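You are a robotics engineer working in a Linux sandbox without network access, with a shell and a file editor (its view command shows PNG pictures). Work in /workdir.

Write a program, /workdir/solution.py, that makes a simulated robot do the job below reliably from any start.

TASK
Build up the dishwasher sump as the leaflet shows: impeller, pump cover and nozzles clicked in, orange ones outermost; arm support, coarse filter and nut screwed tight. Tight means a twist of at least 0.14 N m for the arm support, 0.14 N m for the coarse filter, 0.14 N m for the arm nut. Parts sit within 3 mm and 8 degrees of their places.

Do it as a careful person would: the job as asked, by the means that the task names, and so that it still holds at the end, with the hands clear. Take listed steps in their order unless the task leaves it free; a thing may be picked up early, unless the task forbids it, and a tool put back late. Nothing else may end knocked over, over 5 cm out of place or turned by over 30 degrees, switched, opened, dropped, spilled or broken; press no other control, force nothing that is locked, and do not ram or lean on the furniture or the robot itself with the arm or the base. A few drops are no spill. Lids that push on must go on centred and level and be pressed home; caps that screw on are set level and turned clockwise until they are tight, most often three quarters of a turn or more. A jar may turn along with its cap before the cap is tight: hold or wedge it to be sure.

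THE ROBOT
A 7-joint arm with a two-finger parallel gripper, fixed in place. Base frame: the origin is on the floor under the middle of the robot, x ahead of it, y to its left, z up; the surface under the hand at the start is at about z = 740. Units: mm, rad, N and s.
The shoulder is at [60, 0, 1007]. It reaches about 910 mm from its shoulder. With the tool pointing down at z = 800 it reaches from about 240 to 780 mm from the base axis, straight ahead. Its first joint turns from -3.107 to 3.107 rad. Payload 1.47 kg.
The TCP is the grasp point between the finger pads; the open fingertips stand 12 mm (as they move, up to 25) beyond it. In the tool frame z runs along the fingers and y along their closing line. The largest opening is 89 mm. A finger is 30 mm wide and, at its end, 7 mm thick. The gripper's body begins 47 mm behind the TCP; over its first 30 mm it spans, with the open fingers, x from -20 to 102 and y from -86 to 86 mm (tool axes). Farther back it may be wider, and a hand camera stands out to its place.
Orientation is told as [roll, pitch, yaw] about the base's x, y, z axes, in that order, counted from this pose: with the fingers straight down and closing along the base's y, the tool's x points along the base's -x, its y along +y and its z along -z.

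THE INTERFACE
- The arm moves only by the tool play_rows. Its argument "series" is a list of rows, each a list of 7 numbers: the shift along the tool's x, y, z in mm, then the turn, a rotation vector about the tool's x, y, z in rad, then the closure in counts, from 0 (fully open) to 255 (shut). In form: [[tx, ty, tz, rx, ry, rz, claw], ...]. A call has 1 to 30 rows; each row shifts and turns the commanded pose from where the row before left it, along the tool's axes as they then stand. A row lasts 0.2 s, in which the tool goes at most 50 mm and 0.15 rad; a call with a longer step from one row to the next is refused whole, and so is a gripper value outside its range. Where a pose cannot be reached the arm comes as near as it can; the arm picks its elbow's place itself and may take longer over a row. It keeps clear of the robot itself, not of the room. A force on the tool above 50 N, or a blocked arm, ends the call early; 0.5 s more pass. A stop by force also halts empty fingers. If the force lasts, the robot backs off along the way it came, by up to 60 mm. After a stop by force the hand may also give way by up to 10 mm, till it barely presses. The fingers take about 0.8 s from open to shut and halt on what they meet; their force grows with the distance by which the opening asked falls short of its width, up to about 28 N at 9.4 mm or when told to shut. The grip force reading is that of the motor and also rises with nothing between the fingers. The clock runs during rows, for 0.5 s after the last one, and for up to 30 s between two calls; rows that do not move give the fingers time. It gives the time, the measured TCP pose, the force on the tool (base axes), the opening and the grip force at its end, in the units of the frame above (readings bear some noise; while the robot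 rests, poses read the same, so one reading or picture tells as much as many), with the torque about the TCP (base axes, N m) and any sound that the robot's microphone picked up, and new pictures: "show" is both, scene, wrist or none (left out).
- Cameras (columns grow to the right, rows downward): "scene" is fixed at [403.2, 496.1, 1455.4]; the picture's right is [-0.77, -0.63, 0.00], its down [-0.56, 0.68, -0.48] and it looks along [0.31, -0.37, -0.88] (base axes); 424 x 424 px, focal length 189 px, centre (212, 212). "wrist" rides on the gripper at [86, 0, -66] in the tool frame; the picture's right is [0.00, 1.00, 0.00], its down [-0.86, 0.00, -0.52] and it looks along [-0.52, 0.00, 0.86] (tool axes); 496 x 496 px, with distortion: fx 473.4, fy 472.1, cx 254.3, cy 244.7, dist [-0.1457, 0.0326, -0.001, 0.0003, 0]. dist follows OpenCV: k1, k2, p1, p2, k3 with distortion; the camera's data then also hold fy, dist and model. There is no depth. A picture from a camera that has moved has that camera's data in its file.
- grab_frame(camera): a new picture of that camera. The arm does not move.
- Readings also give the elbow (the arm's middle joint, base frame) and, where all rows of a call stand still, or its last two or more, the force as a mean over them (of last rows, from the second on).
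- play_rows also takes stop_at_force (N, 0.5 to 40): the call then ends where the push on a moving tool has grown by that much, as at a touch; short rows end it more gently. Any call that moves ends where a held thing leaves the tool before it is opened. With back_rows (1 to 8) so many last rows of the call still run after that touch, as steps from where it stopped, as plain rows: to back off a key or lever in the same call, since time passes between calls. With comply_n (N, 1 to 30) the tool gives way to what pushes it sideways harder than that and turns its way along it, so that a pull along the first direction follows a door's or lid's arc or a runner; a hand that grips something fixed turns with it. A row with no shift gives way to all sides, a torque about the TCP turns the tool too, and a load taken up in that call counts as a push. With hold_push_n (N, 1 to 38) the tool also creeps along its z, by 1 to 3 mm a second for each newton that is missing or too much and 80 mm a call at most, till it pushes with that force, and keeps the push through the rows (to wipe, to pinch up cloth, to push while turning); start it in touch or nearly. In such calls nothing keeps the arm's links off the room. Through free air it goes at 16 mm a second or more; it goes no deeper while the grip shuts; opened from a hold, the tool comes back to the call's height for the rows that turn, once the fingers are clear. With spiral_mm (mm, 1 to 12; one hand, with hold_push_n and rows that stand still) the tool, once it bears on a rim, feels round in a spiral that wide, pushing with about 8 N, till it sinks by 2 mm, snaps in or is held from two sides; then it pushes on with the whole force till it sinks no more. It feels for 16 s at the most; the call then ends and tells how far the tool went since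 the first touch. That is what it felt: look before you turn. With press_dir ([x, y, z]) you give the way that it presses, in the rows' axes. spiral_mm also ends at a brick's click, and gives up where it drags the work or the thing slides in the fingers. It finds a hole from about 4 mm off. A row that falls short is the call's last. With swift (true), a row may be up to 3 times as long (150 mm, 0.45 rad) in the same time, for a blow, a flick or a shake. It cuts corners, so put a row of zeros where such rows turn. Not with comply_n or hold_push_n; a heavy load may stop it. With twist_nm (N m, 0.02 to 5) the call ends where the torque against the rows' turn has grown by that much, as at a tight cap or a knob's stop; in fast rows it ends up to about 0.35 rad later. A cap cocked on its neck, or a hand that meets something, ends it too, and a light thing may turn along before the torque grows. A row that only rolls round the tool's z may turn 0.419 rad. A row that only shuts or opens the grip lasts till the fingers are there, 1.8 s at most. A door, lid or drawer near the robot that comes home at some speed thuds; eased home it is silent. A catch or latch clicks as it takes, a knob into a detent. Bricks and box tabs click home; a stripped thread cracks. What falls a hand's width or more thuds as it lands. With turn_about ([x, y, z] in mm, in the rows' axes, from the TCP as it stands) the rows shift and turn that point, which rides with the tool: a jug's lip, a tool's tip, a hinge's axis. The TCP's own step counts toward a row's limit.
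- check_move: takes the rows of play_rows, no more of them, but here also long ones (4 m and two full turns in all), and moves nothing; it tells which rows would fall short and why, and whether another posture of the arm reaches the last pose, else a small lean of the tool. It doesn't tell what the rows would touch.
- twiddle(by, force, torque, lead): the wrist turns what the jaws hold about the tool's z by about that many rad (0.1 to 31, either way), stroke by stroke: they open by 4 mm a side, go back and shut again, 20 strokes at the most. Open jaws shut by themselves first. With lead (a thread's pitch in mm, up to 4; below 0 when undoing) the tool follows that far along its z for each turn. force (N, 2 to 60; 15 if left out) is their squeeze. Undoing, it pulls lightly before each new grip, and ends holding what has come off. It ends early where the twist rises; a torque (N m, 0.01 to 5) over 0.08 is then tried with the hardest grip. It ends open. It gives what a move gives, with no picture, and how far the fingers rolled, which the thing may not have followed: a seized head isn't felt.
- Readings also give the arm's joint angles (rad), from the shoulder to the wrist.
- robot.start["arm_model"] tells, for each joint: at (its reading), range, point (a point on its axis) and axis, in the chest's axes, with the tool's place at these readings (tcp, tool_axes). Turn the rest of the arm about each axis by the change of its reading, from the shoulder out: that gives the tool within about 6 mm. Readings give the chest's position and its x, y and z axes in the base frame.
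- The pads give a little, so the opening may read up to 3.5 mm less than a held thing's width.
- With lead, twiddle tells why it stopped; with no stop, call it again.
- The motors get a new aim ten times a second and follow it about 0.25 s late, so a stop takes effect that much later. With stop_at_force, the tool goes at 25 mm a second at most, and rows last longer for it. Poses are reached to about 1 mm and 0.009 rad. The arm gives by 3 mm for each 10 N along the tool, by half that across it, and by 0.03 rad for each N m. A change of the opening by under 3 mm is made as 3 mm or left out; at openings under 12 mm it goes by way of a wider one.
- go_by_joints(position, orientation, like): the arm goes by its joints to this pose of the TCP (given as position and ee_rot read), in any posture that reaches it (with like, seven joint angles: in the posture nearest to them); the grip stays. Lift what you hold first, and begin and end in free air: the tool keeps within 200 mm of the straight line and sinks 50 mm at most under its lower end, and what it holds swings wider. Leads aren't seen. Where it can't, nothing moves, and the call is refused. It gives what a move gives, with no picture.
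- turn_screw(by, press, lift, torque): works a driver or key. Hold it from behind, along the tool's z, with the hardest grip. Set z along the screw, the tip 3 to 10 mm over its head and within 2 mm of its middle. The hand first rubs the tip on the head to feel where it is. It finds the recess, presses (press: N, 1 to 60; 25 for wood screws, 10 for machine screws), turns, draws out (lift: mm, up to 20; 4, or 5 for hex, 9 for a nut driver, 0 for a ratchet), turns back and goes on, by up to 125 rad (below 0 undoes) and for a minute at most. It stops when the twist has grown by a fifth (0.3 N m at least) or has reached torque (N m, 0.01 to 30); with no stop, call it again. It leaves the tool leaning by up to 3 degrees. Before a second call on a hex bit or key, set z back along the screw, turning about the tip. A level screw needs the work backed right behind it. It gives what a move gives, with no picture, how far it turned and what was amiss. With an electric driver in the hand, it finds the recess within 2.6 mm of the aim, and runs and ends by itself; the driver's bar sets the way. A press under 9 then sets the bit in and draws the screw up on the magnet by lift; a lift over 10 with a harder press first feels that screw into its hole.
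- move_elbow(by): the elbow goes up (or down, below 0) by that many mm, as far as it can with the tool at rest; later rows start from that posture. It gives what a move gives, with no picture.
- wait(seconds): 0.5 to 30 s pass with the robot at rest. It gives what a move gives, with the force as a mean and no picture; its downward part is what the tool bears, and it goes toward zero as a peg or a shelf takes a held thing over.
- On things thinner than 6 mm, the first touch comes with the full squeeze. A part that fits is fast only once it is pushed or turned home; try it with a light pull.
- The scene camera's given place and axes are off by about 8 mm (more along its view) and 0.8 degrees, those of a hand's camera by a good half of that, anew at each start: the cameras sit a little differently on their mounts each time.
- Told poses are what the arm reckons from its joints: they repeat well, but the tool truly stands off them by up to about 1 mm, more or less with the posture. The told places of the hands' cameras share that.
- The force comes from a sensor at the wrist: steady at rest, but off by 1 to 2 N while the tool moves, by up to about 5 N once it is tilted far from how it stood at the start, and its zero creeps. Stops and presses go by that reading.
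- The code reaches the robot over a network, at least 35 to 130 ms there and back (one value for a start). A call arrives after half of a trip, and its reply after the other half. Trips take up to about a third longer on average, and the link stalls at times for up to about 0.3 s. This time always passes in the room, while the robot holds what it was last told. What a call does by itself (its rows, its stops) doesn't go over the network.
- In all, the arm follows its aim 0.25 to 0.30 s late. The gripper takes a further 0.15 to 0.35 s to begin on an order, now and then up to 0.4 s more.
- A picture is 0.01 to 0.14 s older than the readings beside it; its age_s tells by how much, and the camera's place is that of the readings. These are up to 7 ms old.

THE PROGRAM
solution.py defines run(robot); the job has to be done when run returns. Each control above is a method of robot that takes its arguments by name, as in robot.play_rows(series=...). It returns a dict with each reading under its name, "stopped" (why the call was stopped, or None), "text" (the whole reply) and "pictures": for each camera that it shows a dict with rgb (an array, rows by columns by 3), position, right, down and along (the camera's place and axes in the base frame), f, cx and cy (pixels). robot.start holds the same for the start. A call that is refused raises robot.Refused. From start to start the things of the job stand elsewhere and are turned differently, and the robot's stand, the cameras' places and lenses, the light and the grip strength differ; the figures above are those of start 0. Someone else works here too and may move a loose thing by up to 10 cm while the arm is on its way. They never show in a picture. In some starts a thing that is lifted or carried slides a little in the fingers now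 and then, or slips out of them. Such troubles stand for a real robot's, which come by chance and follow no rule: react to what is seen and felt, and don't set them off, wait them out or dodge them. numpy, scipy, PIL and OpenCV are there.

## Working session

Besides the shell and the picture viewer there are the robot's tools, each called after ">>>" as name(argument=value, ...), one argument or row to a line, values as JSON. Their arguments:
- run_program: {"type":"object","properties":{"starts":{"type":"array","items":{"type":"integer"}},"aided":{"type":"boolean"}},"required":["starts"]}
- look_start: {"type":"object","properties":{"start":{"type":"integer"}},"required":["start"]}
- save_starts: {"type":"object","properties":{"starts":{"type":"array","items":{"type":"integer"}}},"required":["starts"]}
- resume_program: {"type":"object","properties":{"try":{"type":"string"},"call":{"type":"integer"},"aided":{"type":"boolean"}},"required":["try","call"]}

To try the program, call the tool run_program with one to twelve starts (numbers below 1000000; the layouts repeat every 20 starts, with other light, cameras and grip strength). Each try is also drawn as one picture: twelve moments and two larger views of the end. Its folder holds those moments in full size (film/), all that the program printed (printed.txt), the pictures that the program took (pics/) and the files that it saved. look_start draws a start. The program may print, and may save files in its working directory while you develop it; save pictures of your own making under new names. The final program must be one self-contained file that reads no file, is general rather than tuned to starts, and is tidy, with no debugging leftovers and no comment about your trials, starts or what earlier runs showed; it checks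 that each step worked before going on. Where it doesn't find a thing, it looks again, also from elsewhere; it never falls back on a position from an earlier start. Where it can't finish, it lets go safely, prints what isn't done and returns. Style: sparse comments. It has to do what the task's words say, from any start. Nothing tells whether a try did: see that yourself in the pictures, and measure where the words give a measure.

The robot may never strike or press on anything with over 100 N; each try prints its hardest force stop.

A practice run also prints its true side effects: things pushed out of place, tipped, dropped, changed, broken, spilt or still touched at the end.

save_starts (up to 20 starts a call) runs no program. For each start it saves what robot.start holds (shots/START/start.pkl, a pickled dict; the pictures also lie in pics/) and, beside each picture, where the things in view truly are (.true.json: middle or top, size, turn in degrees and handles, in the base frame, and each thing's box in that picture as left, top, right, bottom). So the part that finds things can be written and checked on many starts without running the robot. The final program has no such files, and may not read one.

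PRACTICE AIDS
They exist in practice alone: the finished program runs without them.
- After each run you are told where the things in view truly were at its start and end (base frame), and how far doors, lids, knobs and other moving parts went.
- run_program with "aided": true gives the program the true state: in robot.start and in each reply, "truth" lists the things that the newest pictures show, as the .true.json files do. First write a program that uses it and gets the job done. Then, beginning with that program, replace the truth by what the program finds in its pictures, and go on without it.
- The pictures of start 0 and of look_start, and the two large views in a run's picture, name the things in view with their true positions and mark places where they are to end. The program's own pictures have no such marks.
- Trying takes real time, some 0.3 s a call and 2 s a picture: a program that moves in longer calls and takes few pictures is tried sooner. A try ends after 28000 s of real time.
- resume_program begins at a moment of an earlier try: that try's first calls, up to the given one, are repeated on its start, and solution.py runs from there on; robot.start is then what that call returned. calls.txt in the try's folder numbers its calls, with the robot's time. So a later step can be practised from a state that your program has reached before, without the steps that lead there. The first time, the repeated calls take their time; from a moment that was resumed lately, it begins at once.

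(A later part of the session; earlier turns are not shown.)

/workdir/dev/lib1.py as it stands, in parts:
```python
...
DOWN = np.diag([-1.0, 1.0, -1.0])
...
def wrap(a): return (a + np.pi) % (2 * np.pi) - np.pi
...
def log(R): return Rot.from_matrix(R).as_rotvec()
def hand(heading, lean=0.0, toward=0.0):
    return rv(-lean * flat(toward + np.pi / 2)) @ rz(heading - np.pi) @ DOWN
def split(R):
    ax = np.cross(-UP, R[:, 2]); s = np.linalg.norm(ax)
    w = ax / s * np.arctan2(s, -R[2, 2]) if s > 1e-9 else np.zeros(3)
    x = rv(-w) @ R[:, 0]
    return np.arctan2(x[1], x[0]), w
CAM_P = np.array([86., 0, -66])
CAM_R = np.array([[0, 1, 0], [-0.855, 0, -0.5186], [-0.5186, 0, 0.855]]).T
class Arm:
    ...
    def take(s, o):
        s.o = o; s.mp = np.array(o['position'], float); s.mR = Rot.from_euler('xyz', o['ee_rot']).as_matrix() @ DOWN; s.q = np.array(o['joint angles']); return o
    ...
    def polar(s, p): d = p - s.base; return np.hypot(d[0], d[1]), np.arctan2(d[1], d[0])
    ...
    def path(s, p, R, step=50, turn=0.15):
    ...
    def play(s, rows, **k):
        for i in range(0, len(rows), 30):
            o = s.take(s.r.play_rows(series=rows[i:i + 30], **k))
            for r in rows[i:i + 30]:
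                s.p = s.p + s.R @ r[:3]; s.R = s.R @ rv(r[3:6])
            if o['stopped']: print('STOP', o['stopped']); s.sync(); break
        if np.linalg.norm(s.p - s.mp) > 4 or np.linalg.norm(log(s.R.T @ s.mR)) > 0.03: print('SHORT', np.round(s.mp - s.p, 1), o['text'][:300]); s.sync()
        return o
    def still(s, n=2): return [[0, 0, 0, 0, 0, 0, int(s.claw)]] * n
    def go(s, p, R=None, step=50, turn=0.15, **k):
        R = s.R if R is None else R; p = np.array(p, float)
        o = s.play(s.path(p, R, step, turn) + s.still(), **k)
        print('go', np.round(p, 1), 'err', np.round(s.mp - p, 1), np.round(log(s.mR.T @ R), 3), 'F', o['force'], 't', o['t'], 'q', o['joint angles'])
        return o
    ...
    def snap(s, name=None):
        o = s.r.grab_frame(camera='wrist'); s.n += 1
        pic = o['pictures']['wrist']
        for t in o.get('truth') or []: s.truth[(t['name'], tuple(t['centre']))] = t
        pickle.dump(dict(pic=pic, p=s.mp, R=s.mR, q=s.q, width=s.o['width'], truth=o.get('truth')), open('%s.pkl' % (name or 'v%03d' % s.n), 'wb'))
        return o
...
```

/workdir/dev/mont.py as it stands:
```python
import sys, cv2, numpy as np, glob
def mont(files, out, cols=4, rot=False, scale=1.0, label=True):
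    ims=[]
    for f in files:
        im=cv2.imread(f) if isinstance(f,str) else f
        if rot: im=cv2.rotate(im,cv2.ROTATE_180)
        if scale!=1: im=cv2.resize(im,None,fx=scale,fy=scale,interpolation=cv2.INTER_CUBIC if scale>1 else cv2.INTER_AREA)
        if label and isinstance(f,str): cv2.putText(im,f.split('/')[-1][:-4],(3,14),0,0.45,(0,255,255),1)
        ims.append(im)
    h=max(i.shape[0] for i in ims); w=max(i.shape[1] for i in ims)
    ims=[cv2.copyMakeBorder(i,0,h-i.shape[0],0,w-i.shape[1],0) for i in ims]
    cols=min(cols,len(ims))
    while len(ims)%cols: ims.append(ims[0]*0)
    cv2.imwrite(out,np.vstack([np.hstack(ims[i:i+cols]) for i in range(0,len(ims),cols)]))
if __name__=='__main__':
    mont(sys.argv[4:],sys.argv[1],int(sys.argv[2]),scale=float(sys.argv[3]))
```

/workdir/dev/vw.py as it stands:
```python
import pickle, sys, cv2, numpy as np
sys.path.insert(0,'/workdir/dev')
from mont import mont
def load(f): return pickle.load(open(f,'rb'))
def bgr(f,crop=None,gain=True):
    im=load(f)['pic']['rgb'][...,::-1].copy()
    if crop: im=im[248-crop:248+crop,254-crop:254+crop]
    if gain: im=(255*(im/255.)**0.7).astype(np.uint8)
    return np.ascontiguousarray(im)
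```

```bash
cd /workdir
cat > dev/lib2.py <<'EOF'
class Chain:
    def __init__(s, start):
        m = start['arm_model']
        A, c = np.array(start['chest axes'], float).T, np.array(start['chest position'], float)
        s.at, s.lim = np.array(m['at']), np.array(m['range'])
        s.pt = np.array(m['point']) @ A.T + c
        s.ax = np.array(m['axis']) @ A.T; s.ax /= np.linalg.norm(s.ax, axis=1)[:, None]
        s.p0 = A @ m['tcp'] + c
        s.R0 = Rot.from_matrix(A @ np.array(m['tool_axes']).T).as_matrix()
    def fk(s, q):
        turns = Rot.from_rotvec(s.ax * (q - s.at)[:, None]).as_matrix()
        R, t, ax, pt = np.eye(3), np.zeros(3), [], []
        for i in range(7):
            ax.append(R @ s.ax[i]); pt.append(R @ s.pt[i] + t)
            R = R @ turns[i]; t = pt[-1] - R @ s.pt[i]
        return R @ s.p0 + t, R @ s.R0, np.array(ax), np.array(pt)
    def ik(s, p, R):
        w = p - R[:, 2] * 247 - s.pt[0]
        b = np.arctan2(w[1], w[0])
        far = np.clip((np.hypot(w[0], w[1]) - 250) / 450, 0, 1)
        q = np.array([b, -0.6 + 1.3 * far, 0, 2.6 - 1.5 * far, 0, 1.1, -wrap(split(R)[0] - b)])
        for it in range(60):
            x, A, ax, pt = s.fk(q)
            e = np.r_[(p - x) / 300, log(R @ A.T)]
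            J = np.r_[np.cross(ax, x - pt).T / 300, ax.T]
            Ji = J.T @ np.linalg.inv(J @ J.T + 1e-3 * np.eye(6))
            pull = np.array([0, 0, -q[2], 0, -0.15 * q[4], 0, 0]) * (it < 40)
            dq = Ji @ e + 0.5 * (pull - Ji @ (J @ pull))
            q = q + dq * min(1, 0.4 / (np.abs(dq).max() + 1e-9))
            q[6] = wrap(q[6]); q[:6] = np.clip(q[:6], s.lim[:6, 0] + 0.05, s.lim[:6, 1] - 0.05)
            if np.abs(dq).max() < 1e-3: break
        return q, np.linalg.norm(e) * 300
def jump(s, p, R):
    p = np.array(p, float)
    q, e = s.chain.ik(p, R)
    try:
        o = s.take(s.r.go_by_joints(position=p.tolist(), orientation=Rot.from_matrix(R @ DOWN).as_euler('xyz').tolist(), like=q.tolist()))
    except s.r.Refused as x:
        print('REFUSED', x, np.round(p), np.round(q, 2), e); return False
    e1 = s.mp - p; t1 = o['t']
    s.p, s.R = p, R
    o = s.play(s.still(1))
    print('jump', np.round(p), 'ike %.1f' % e, np.round(e1, 1), np.round(s.mp - p, 1), np.round(log(s.mR.T @ R), 3), 't', t1, 'q', np.round(q, 2), np.round(s.q - q, 2))
    return True
Arm.jump = jump
LOG = open('log.txt', 'w')
_print = print
def print(*a): _print(*a, file=LOG, flush=True)
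EOF
cat dev/lib1.py dev/lib2.py - > solution.py <<'EOF'
def run(robot):
    a = Arm(robot); a.chain = Chain(robot.start)
    a.go(a.p + [0,0,10])
    T = dict(cover=(273,-213,752,170), support=(520,-229,775,220), coarse=(429,-405,775,220), fine=(648,-330,790,220),
             arm=(295,-2,755,180), nozzle=(361,180,749,150), ring=(365,439,745,150), washer=(293,442,744,150), nut=(400,585,748,150), screen=(522,352,745,330), handle=(524,380,748,200))
    for name, (x,y,z,d) in T.items():
        t = np.array([x,y,z], float); r, b = a.polar(t)
        first = True
        for i, (dh, lean) in enumerate([(0, .545), (0, 0), (1.5, 0), (2.8, 0), (2.8, -.42), (-1.5, 0), (-1.5, -.42)]):
            h = b + dh
            if r > 560 and i == 1: h = b + 0.9
            R = hand(h, lean, h)
            dd = d + (25 if lean < 0 else 0)
            p = t - R @ CAM_R[:, 2] * dd - R @ CAM_P
            a.go([a.p[0], a.p[1], 930])
            if a.jump([p[0], p[1], 930], R):
                a.go(p, R); a.snap(f'{name}_{i}')
EOF
```

```text
(no output)
```

>>> run_program(
  starts=[1],
)

```text
start 1: the program ran to its end; ended at 481 s after 371 calls; force stops 0; side effects: none; picture: runs/007_start1/film.png
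truly, at the start (base frame, mm): dishwasher sump middle [517.0, 29.0, 776.0], turned -93.0 degrees; diverter disc middle [379.0, -210.0, 748.0], turned 97.0 degrees; filter screen middle [522.0, 352.0, 748.0], turned -98.0 degrees; fine filter middle [648.0, -330.0, 783.0], turned -164.0 degrees; bearing ring middle [365.0, 439.0, 745.0], turned -88.0 degrees; spray arm middle [295.0, -2.0, 750.0], turned -90.0 degrees; thrust washer middle [293.0, 442.0, 744.0], turned -19.0 degrees; pump impeller middle [424.0, -302.0, 749.0], turned 1.0 degrees; pump cover middle [273.0, -213.0, 752.0], turned -23.0 degrees; arm support middle [520.0, -229.0, 765.0], turned 73.0 degrees; coarse filter middle [429.0, -405.0, 774.0], turned -130.0 degrees; blue nozzle middle [361.0, 180.0, 749.0], turned 179.0 degrees; blue nozzle middle [401.0, 533.0, 749.0], turned -76.0 degrees; nozzle holder middle [348.0, 315.0, 745.0], turned -90.0 degrees
truly, at the end (base frame, mm): dishwasher sump middle [517.0, 29.0, 776.0], turned -93.0 degrees; diverter disc middle [379.0, -210.0, 748.0], turned 97.0 degrees; filter screen middle [522.0, 352.0, 748.0], turned -98.0 degrees; fine filter middle [648.0, -330.0, 783.0], turned -164.0 degrees; bearing ring middle [365.0, 439.0, 745.0], turned -88.0 degrees; spray arm middle [295.0, -2.0, 750.0], turned -90.0 degrees; thrust washer middle [293.0, 442.0, 744.0], turned -19.0 degrees; pump impeller middle [424.0, -302.0, 749.0], turned 1.0 degrees; pump cover middle [273.0, -213.0, 752.0], turned -23.0 degrees; arm support middle [520.0, -229.0, 765.0], turned 73.0 degrees; coarse filter middle [429.0, -405.0, 774.0], turned -130.0 degrees; orange nozzle middle [287.0, 585.0, 749.0], turned -73.0 degrees; blue nozzle middle [295.0, 508.0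, 749.0], turned -60.0 degrees; blue nozzle middle [401.0, 533.0, 749.0], turned -76.0 degrees; orange nozzle middle [353.0, 553.0, 749.0], turned -80.0 degrees; arm nut middle [400.0, 585.0, 748.0], turned 167.0 degrees
```

```bash
cd /workdir; d=$(ls -d runs/*_start1 | tail -1); echo $d; grep 'SHORT\|STOP\|REFUSED' $d/log.txt | cut -c1-250 | head; grep jump $d/log.txt | head -16 | cut -c1-220
python3 -c "
import sys,os; sys.path.insert(0,'dev')
from vw import *
d='$d'
mont([bgr(f'{d}/{n}_{i}.pkl',85) if os.path.exists(f'{d}/{n}_{i}.pkl') else np.zeros((170,170,3),np.uint8) for n in ['cover','nozzle','ring','washer','nut'] for i in (0,2,4,6)],'tmp/a.png',4,scale=1.7)
"
```

```text
runs/007_start1
REFUSED it found no way there; nothing moved [ 245. -185.  930.] [-0.79 -1.46 -0.    3.11  0.    0.84 -0.  ] 72.79666110889652
REFUSED it found no way there; nothing moved [ 249. -163.  930.] [-0.57 -1.23  0.04  3.09 -0.23  0.94 -2.46] 0.008002663019459543
REFUSED it found no way there; nothing moved [ 607. -417.  930.] [-0.87  1.13  0.3   0.47  0.13  1.68  1.3 ] 13.949590772645047
REFUSED it found no way there; nothing moved [256.  -2. 930.] [-0.01 -1.97 -0.    3.11  0.    1.44 -0.  ] 58.869644550034906
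SHORT [ 0.4  0.4 60.2] t: 190.9
REFUSED it found no way there; nothing moved [295.  -9. 930.] [-0.04 -0.85 -0.    2.82 -0.    1.17  1.47] 0.11480232047754751
jump [ 275. -215.  930.] ike 0.0 [0.3 0.  0.5] [ 0.4 -0.1  0.7] [ 0.    -0.004 -0.   ] t 8.4 q [-0.79 -0.54 -0.    2.65 -0.    1.04 -0.  ] [ 0.03 -0.   -0.03  0.   -0.02 -0.    0.02]
jump [ 275. -212.  930.] ike 0.0 [-0.4 -0.3  0.3] [-0.3 -0.3  0.3] [ 0.    -0.002 -0.004] t 15.0 q [-0.78 -0.55 -0.    2.66  0.    1.04 -1.49] [-0.02 -0.    0.02 -0.    0.02 -0.   -0.01]
jump [ 272. -211.  930.] ike 0.0 [ 0.2 -0.2  0.2] [ 0.3 -0.2  0.2] [ 0.    -0.002 -0.001] t 21.3 q [-0.78 -0.56 -0.    2.66  0.    1.04 -2.8 ] [ 0.05  0.   -0.05 -0.   -0.03  0.    0.03]
jump [ 272. -215.  930.] ike 0.0 [-0.2  0.   0. ] [-0.2  0.   0. ] [-0.002  0.002  0.001] t 32.5 q [-0.79 -0.55 -0.    2.66  0.    1.04  1.49] [-0.01 -0.    0.01  0.    0.01 -0.   -0.01]
jump [ 237. -254.  930.] ike 0.0 [ 0.3 -0.1  0.2] [ 0.4 -0.1  0.1] [ 0.002  0.001 -0.001] t 38.0 q [-1.2  -0.35 -0.02  2.51  0.38  1.22  0.89] [ 0.03  0.   -0.03 -0.   -0.01 -0.    0.01]
jump [ 485. -211.  930.] ike 0.0 [-0.3  0.6  0.3] [-0.4  0.7  0.4] [ 0.004  0.001 -0.001] t 44.0 q [-0.46 -0.19 -0.    2.6   0.    0.19 -0.  ] [-0.03 -0.    0.03  0.   -0.01  0.    0.01]
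jump [ 545. -242.  930.] ike 0.2 [-0.1  0.  -0.5] [-0.1  0.  -0.1] [ 0.    -0.003 -0.003] t 49.6 q [-0.46  0.27 -0.    1.81  0.    1.06 -0.  ] [-0.01 -0.    0.01  0.   -0.   -0.01  0.  ]
jump [ 534. -205.  930.] ike 0.2 [ 0.1  0.  -0.3] [ 0.2 -0.1 -0.2] [-0.    -0.002  0.002] t 55.8 q [-0.41  0.19 -0.    1.92  0.    1.04 -1.45] [-0.05  0.    0.05  0.   -0.01 -0.    0.  ]
jump [ 500. -209.  930.] ike 0.2 [ 0.   0.1 -0.1] [0.  0.1 0.1] [ 0.002 -0.     0.   ] t 61.8 q [-0.44  0.1   0.    2.04  0.    1.01 -2.78] [-0.1   0.    0.11  0.   -0.01 -0.    0.01]
jump [ 453. -160.  930.] ike 0.0 [-0.5 -0.3  0.1] [-0.1 -0.5  0.2] [-0.001  0.001 -0.001] t 66.9 q [-0.38 -0.32  0.04  2.61 -0.37  0.5  -2.38] [-0.04 -0.    0.04  0.    0.02 -0.   -0.02]
jump [ 509. -255.  930.] ike 0.2 [-0.2 -0.3  0. ] [-0.2 -0.2 -0.1] [0.    0.001 0.002] t 75.6 q [-0.52  0.19  0.    1.92  0.    1.04  1.45] [ 0.05 -0.   -0.05  0.    0.01 -0.   -0.01]
jump [ 483. -318.  930.] ike 0.0 [ 0.2 -0.2  0.8] [-0.2 -0.2  0.3] [-0.002 -0.003  0.   ] t 80.6 q [-0.82  0.35  0.02  1.71  0.39  1.28  1.01] [-0.01 -0.    0.01  0.   -0.01 -0.    0.  ]
jump [ 403. -376.  930.] ike 0.0 [-0.3  0.5  0.3] [ 0.1 -0.   0.5] [-0.001 -0.001  0.001] t 86.3 q [-0.83 -0.08 -0.    2.49  0.    0.19 -0.  ] [ 0.01  0.   -0.01 -0.   -0.    0.    0.  ]
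jump [ 448. -426.  930.] ike 0.1 [-0.1  0.7 -0.3] [-0.1  0.8 -0.4] [ 0.002 -0.002  0.001] t 91.9 q [-0.83  0.38  0.    1.64  0.    1.11 -0.  ] [ 0.03 -0.   -0.03  0.01  0.01 -0.01 -0.01]
jump [ 451. -388.  930.] ike 0.2 [0.2 0.3 0. ] [ 0.3  0.3 -0.1] [0. 0. 0.] t 98.0 q [-0.78  0.3   0.    1.77  0.    1.08 -1.45] [-0.03  0.    0.03 -0.   -0.01 -0.    0.01]
jump [ 418. -379.  930.] ike 0.2 [-0.3 -0.1 -0.3] [-0.1 -0.1 -0.2] [-0.     0.002 -0.002] t 104.0 q [-0.81  0.2   0.    1.9   0.    1.04 -2.78] [ 0.01 -0.   -0.01  0.   -0.   -0.    0.  ]
```

View /workdir/tmp/a.png

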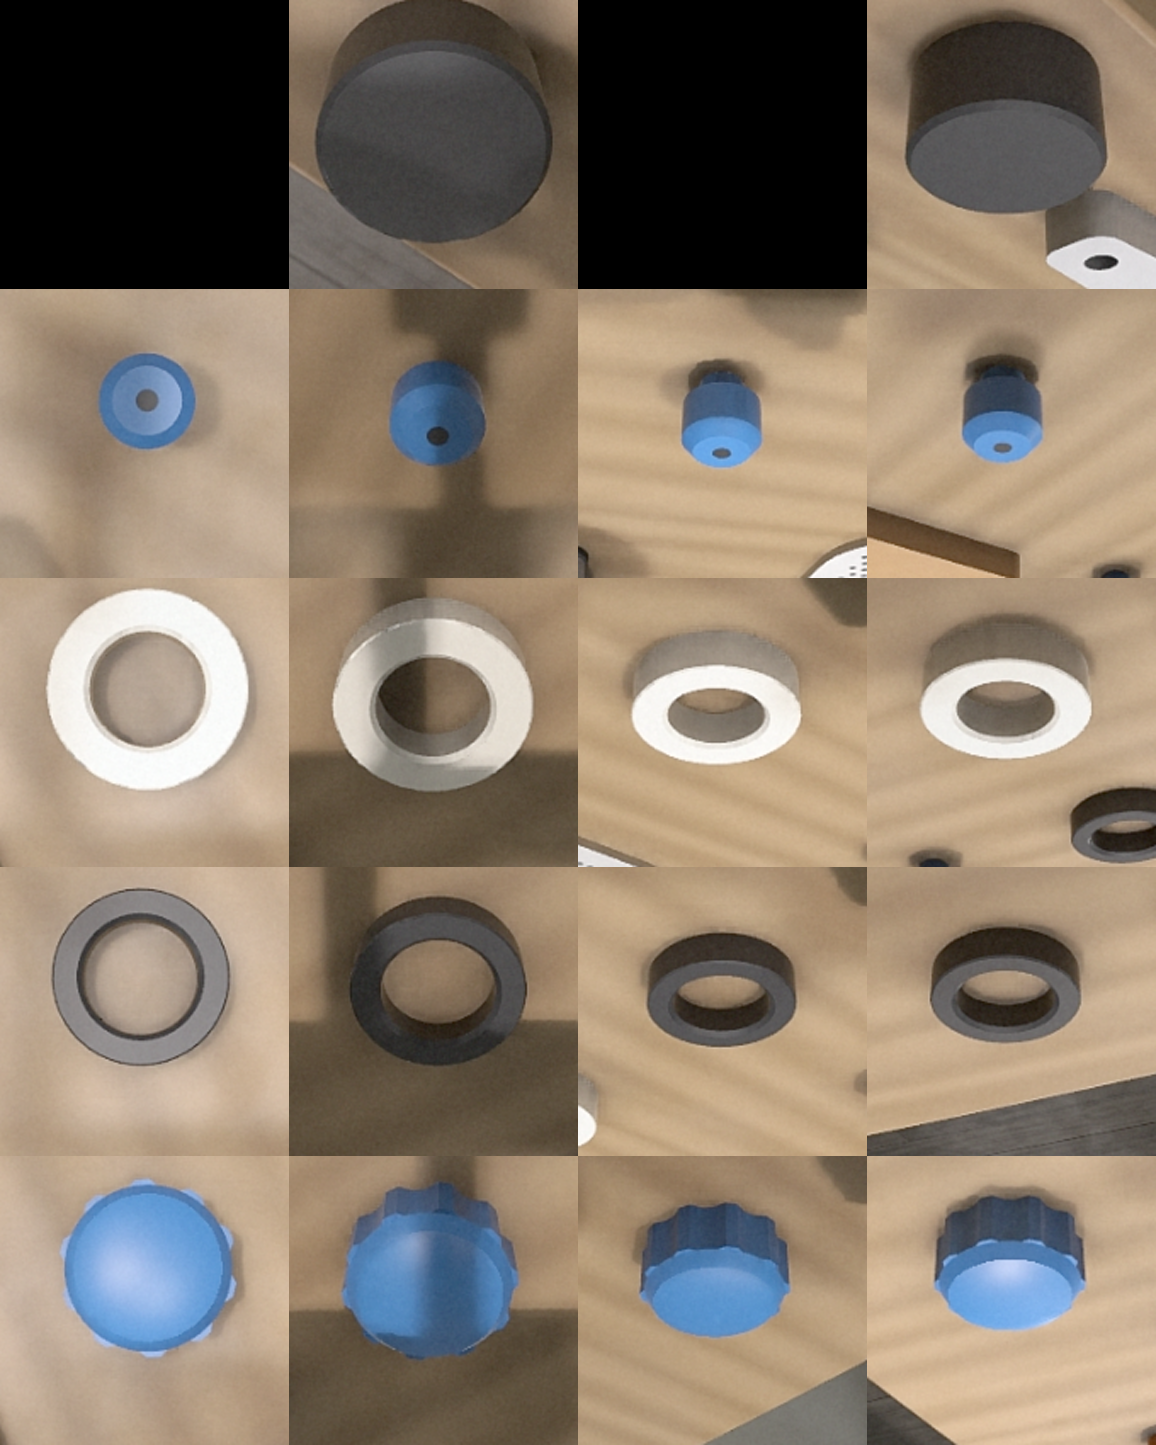

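```bash
cd /workdir; python3 -c "
import sys,os; sys.path.insert(0,'dev')
from vw import *
d='runs/007_start1'
mont([bgr(f'{d}/{n}_{i}.pkl',170) if os.path.exists(f'{d}/{n}_{i}.pkl') else np.zeros((170,170,3),np.uint8) for n,I in [('support',(0,1,2,3,4,5,6)),('coarse',(0,1,2,3,4,5,6)),('fine',(0,1,4)),('arm',(3,6)),('handle',(6,))] for i in I],'tmp/a.png',5,scale=1.15)
d='runs/006_start1'
mont([bgr(f'{d}/{n}_{i}.pkl') for n,I in [('sump',(0,4)),('wellA',(0,4)),('wellB',(0,2)),('pump',(0,2)),('vhole',(0,3))] for i in I]+[bgr('runs/007_start1/screen_0.pkl'),bgr('runs/007_start1/handle_0.pkl')],'tmp/b.png',4,scale=1)
"
```

```text
(no output)
```

View /workdir/tmp/a.png

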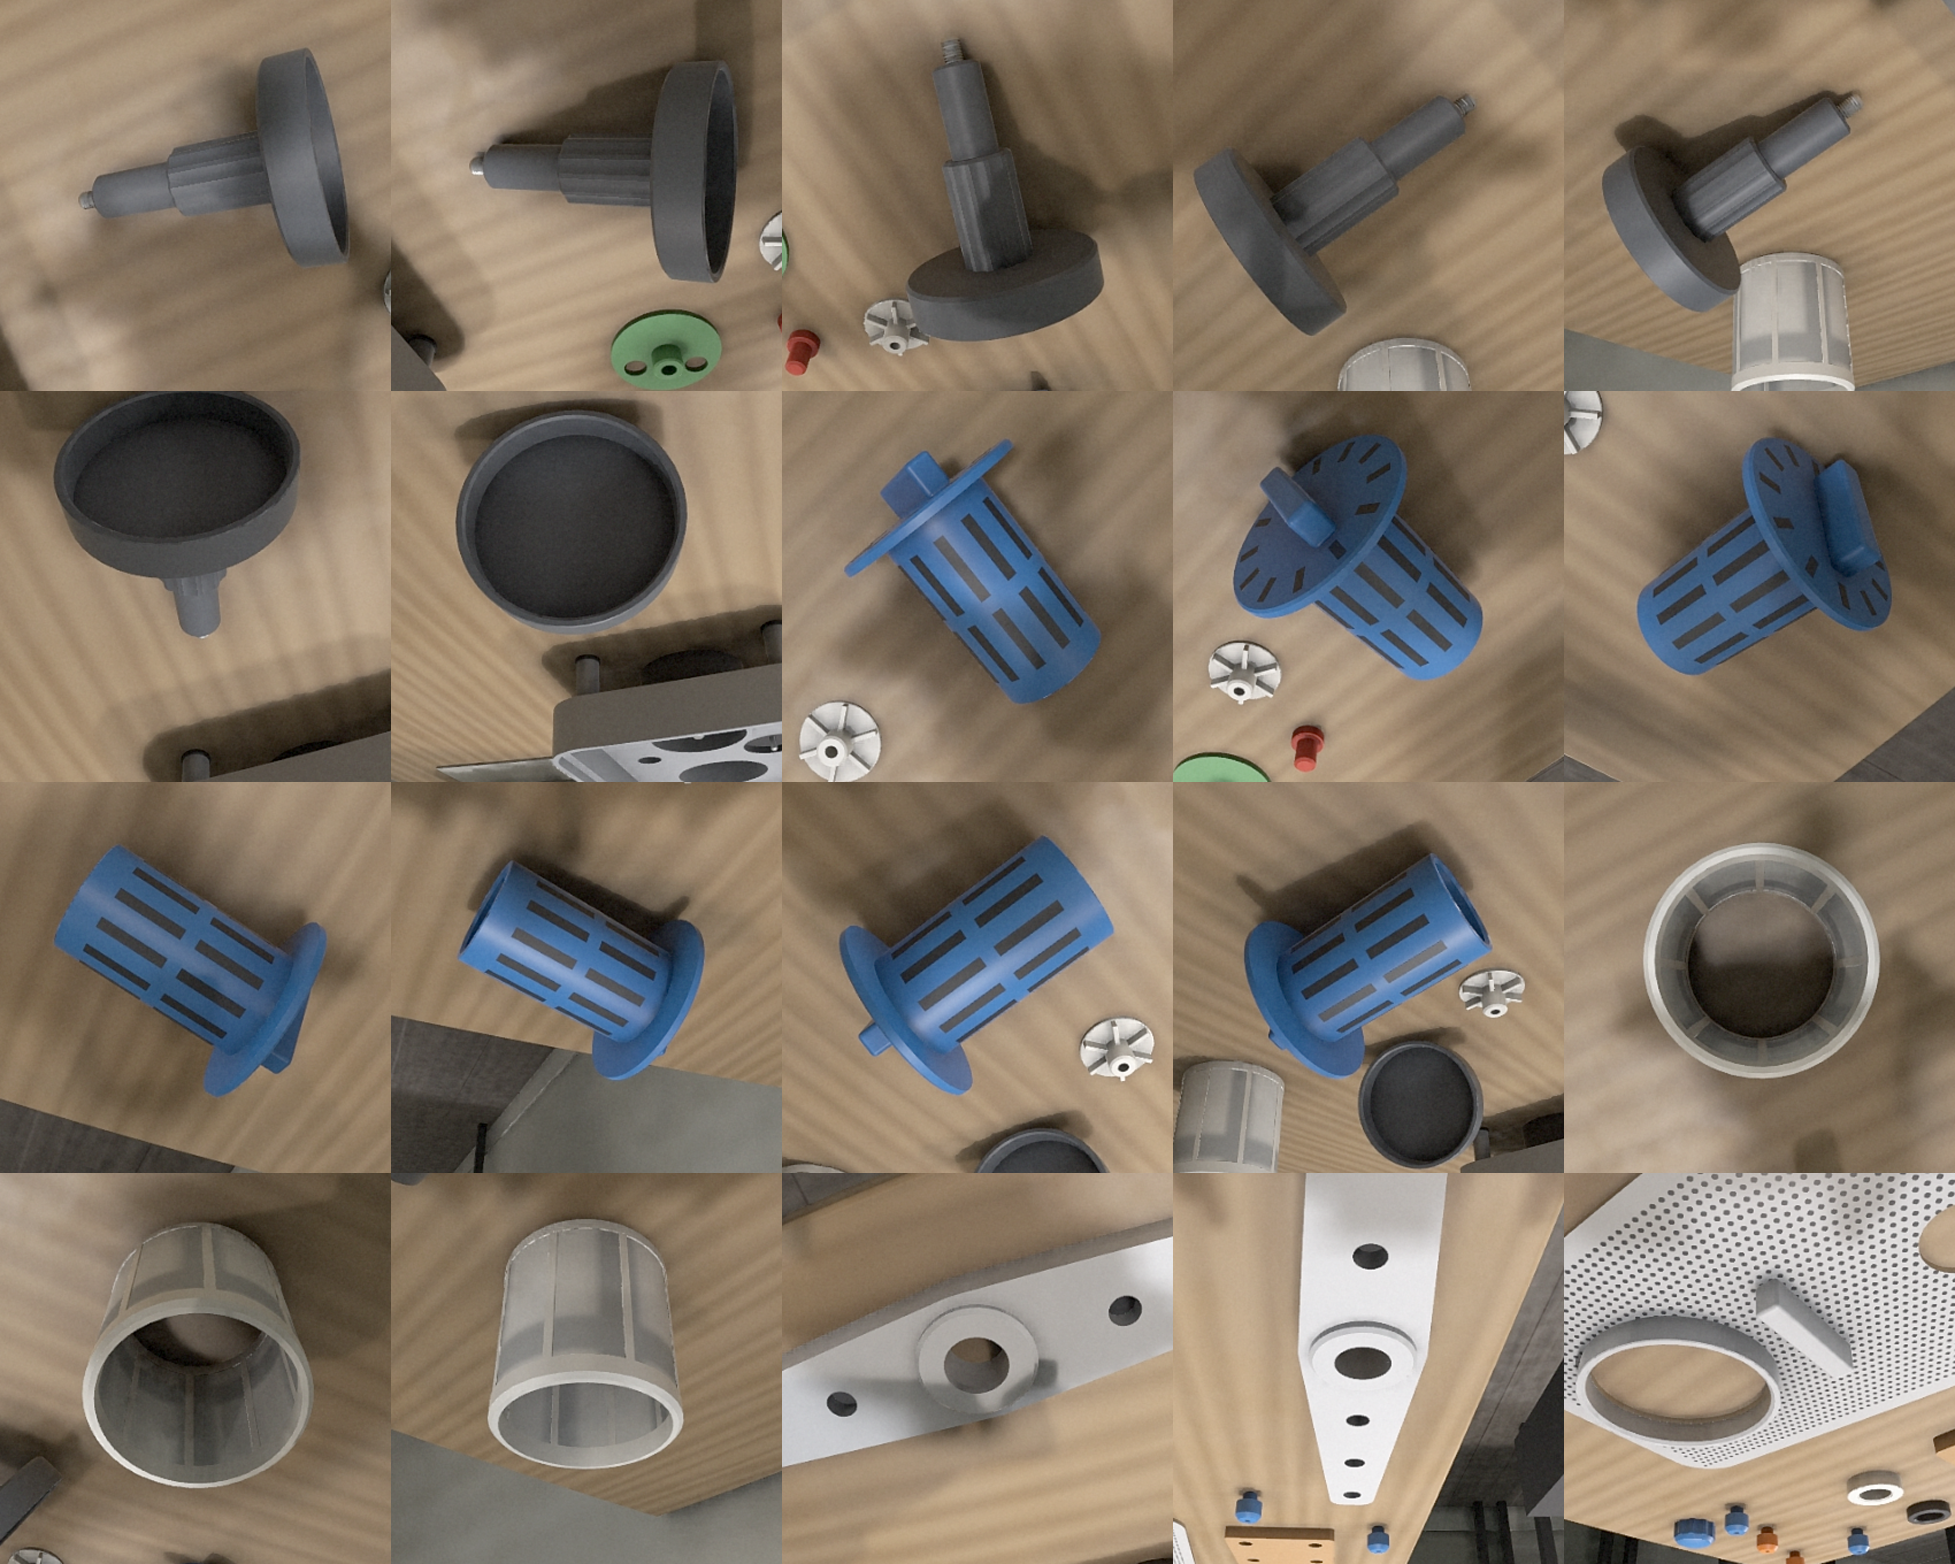

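View /workdir/tmp/b.png

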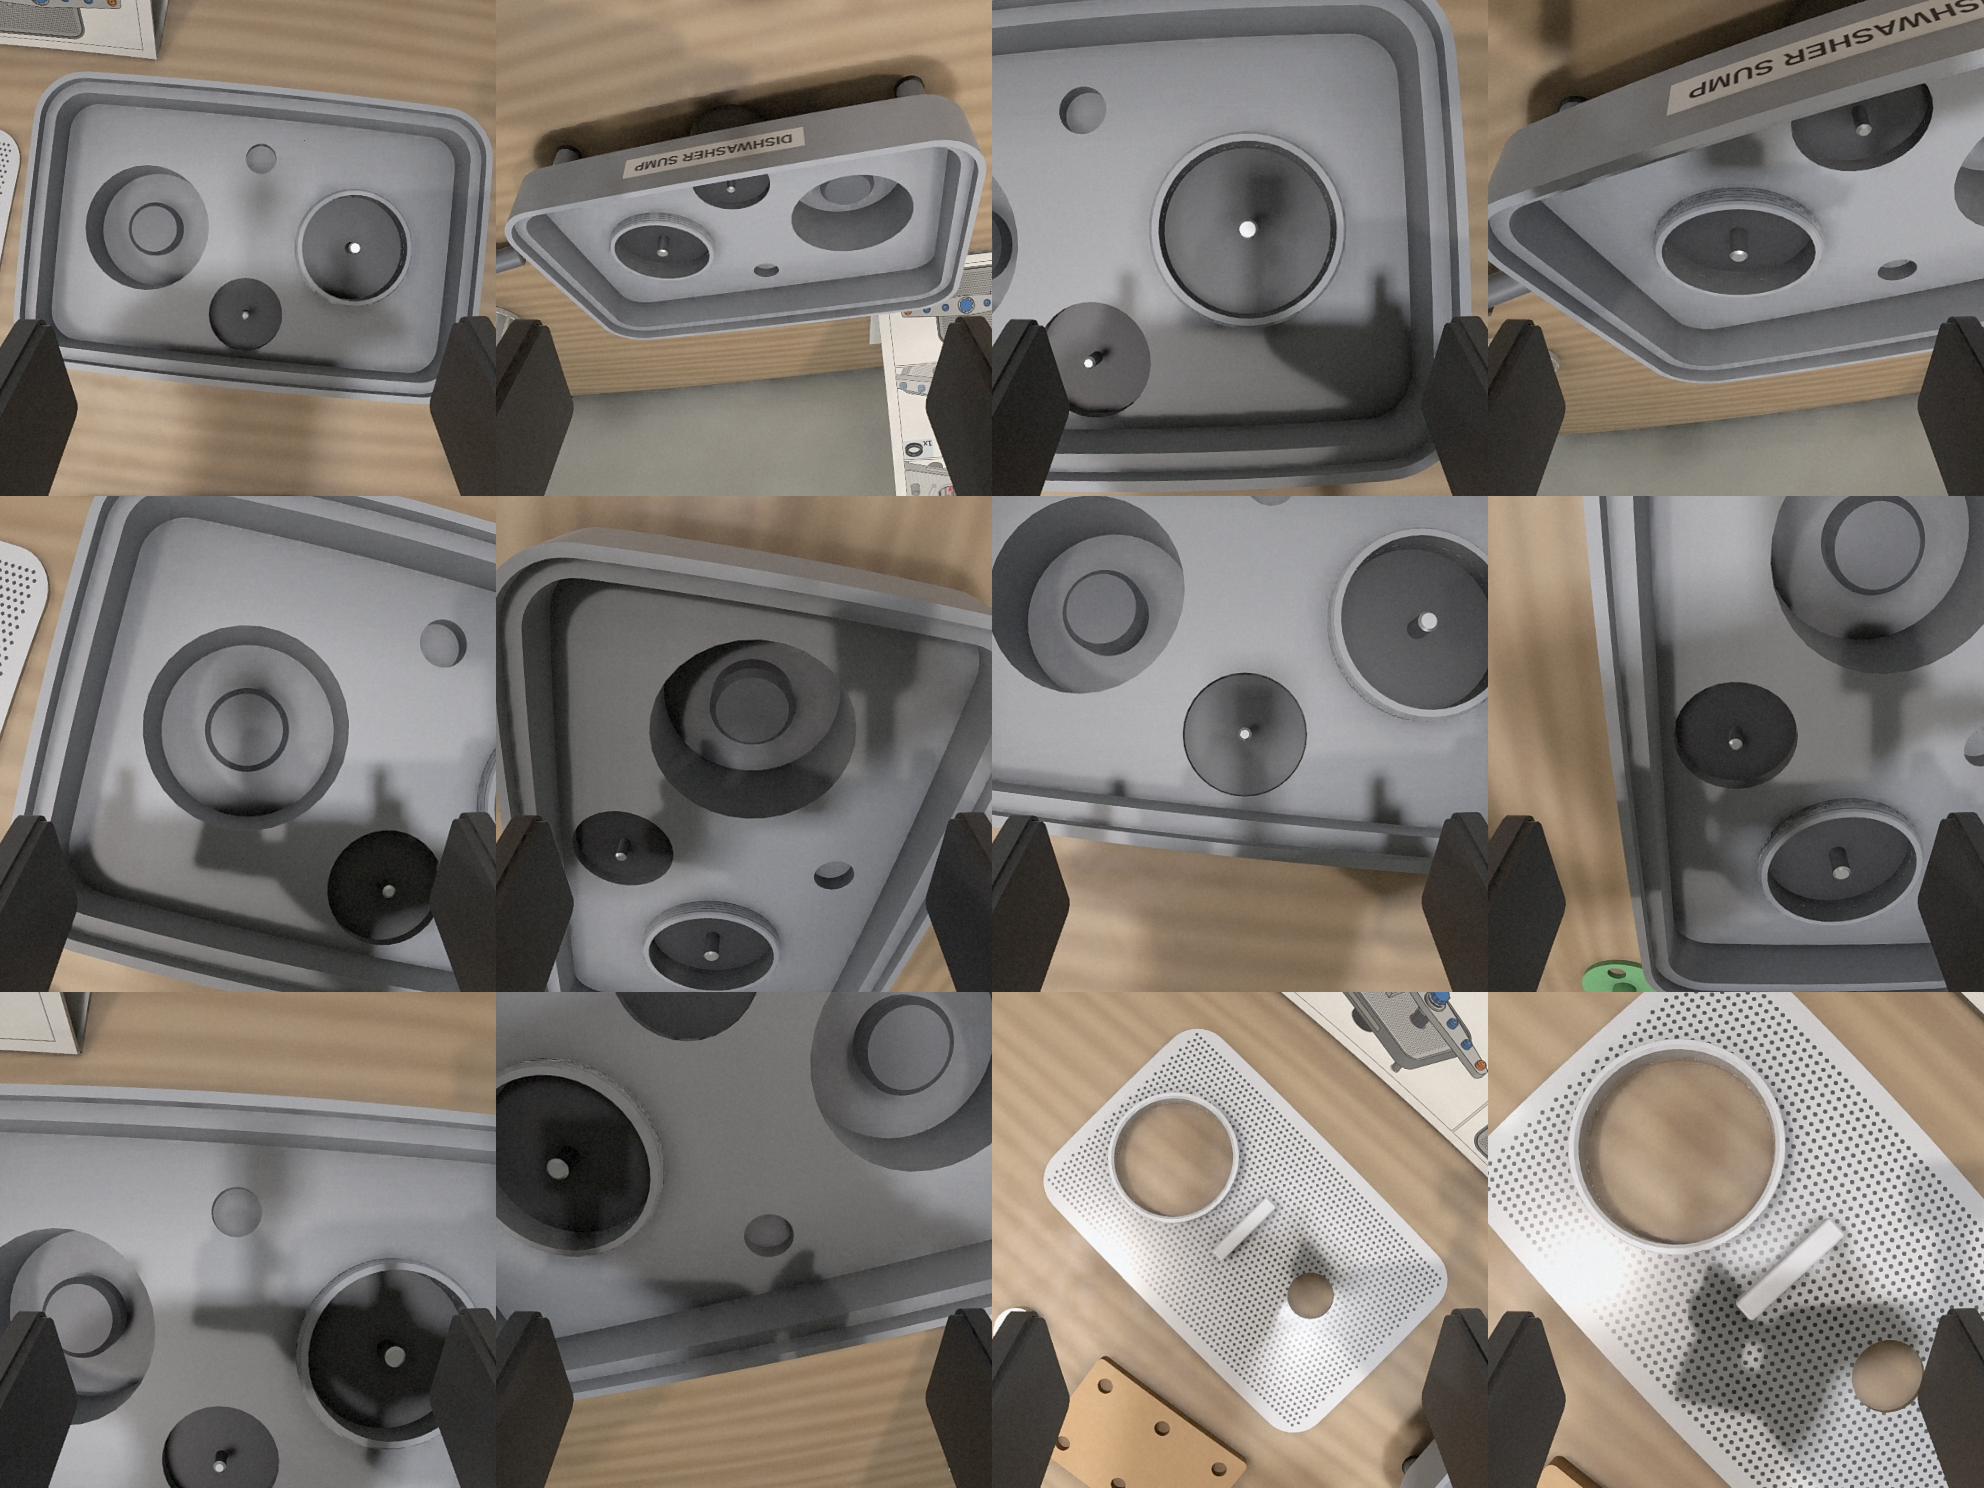

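```bash
cd /workdir
python3 -c "
import pickle,numpy as np,sys,glob
from scipy.spatial.transform import Rotation as Rot
np.set_printoptions(suppress=True,linewidth=200)
D=np.diag([-1.,1,-1])
for s in range(0,20,2):
    d=pickle.load(open(f'shots/{s}/start.pkl','rb')); p=d['pictures']['wrist']
    R=Rot.from_euler('xyz',d['ee_rot']).as_matrix()@D
    R2=np.array(d['arm_model']['tool_axes']).T
    print(s,np.round(R.T@(p['position']-d['position']),2), np.round(R2.T@p['along'],4), np.round(R2.T@p['right'],4),p['f'],p['cx'],p['cy'])
A=[]
for f in glob.glob('runs/007_start1/*.pkl'):
    d=pickle.load(open(f,'rb')); p=d['pic']; R=d['R']
    A.append(np.r_[R.T@(p['position']-d['p']),R.T@p['along'],R.T@p['right']])
print(np.round(np.mean(A,0),4),np.round(np.std(A,0),4))
"
python3 -c "
import sys,os; sys.path.insert(0,'dev')
from vw import *
d='runs/006_start1'
mont([bgr(f'{d}/{n}_{i}.pkl',110) for n,I in [('wellB',(1,3,4)),('pump',(3,5)),('wellA',(3,))] for i in I],'tmp/b.png',3,scale=2.2)
"
```

```text
0 [ 85.77  -0.1  -65.67] [-0.5171 -0.0009  0.8559] [0.     1.     0.0011] 473.4 254.3 244.7
2 [ 87.2  -0.1 -65.7] [-0.5176  0.0002  0.8556] [-0.0006  1.     -0.0006] 473.4 254.3 244.7
4 [ 86.2  -0.7 -65.9] [-0.5173 -0.0005  0.8559] [-0.      1.      0.0006] 473.4 254.3 244.7
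6 [ 86.87  -0.2  -65.77] [-0.5161 -0.0001  0.8566] [0.001  1.     0.0007] 473.4 254.3 244.7
8 [ 86.6  -0.5 -65.8] [-0.5173  0.0003  0.8558] [-0.0004  1.     -0.0005] 473.4 254.3 244.7
10 [ 87.1   0.1 -65.8] [-0.5176  0.0008  0.8557] [-0.0002  1.     -0.0011] 473.4 254.3 244.7
12 [ 85.7  -0.4 -65.6] [-0.5192  0.0006  0.8546] [0.0019 1.     0.0003] 473.4 254.3 244.7
14 [ 87.2   -0.23 -65.7 ] [-0.5169  0.001   0.856 ] [-0.0008  1.     -0.0016] 473.4 254.3 244.7
16 [ 85.8  -0.4 -65.1] [-0.5174  0.0012  0.8557] [ 0.0002  1.     -0.0012] 473.4 254.3 244.7
18 [ 85.8  -0.3 -65.2] [-0.517  -0.0007  0.856 ] [-0.001   1.      0.0003] 473.4 254.3 244.7
[ 86.464   -0.001  -65.7033  -0.517    0.0001   0.856    0.0004   1.       0.0002] [0.3846 0.4027 0.2399 0.0012 0.0013 0.0007 0.0006 0.     0.0015]
```

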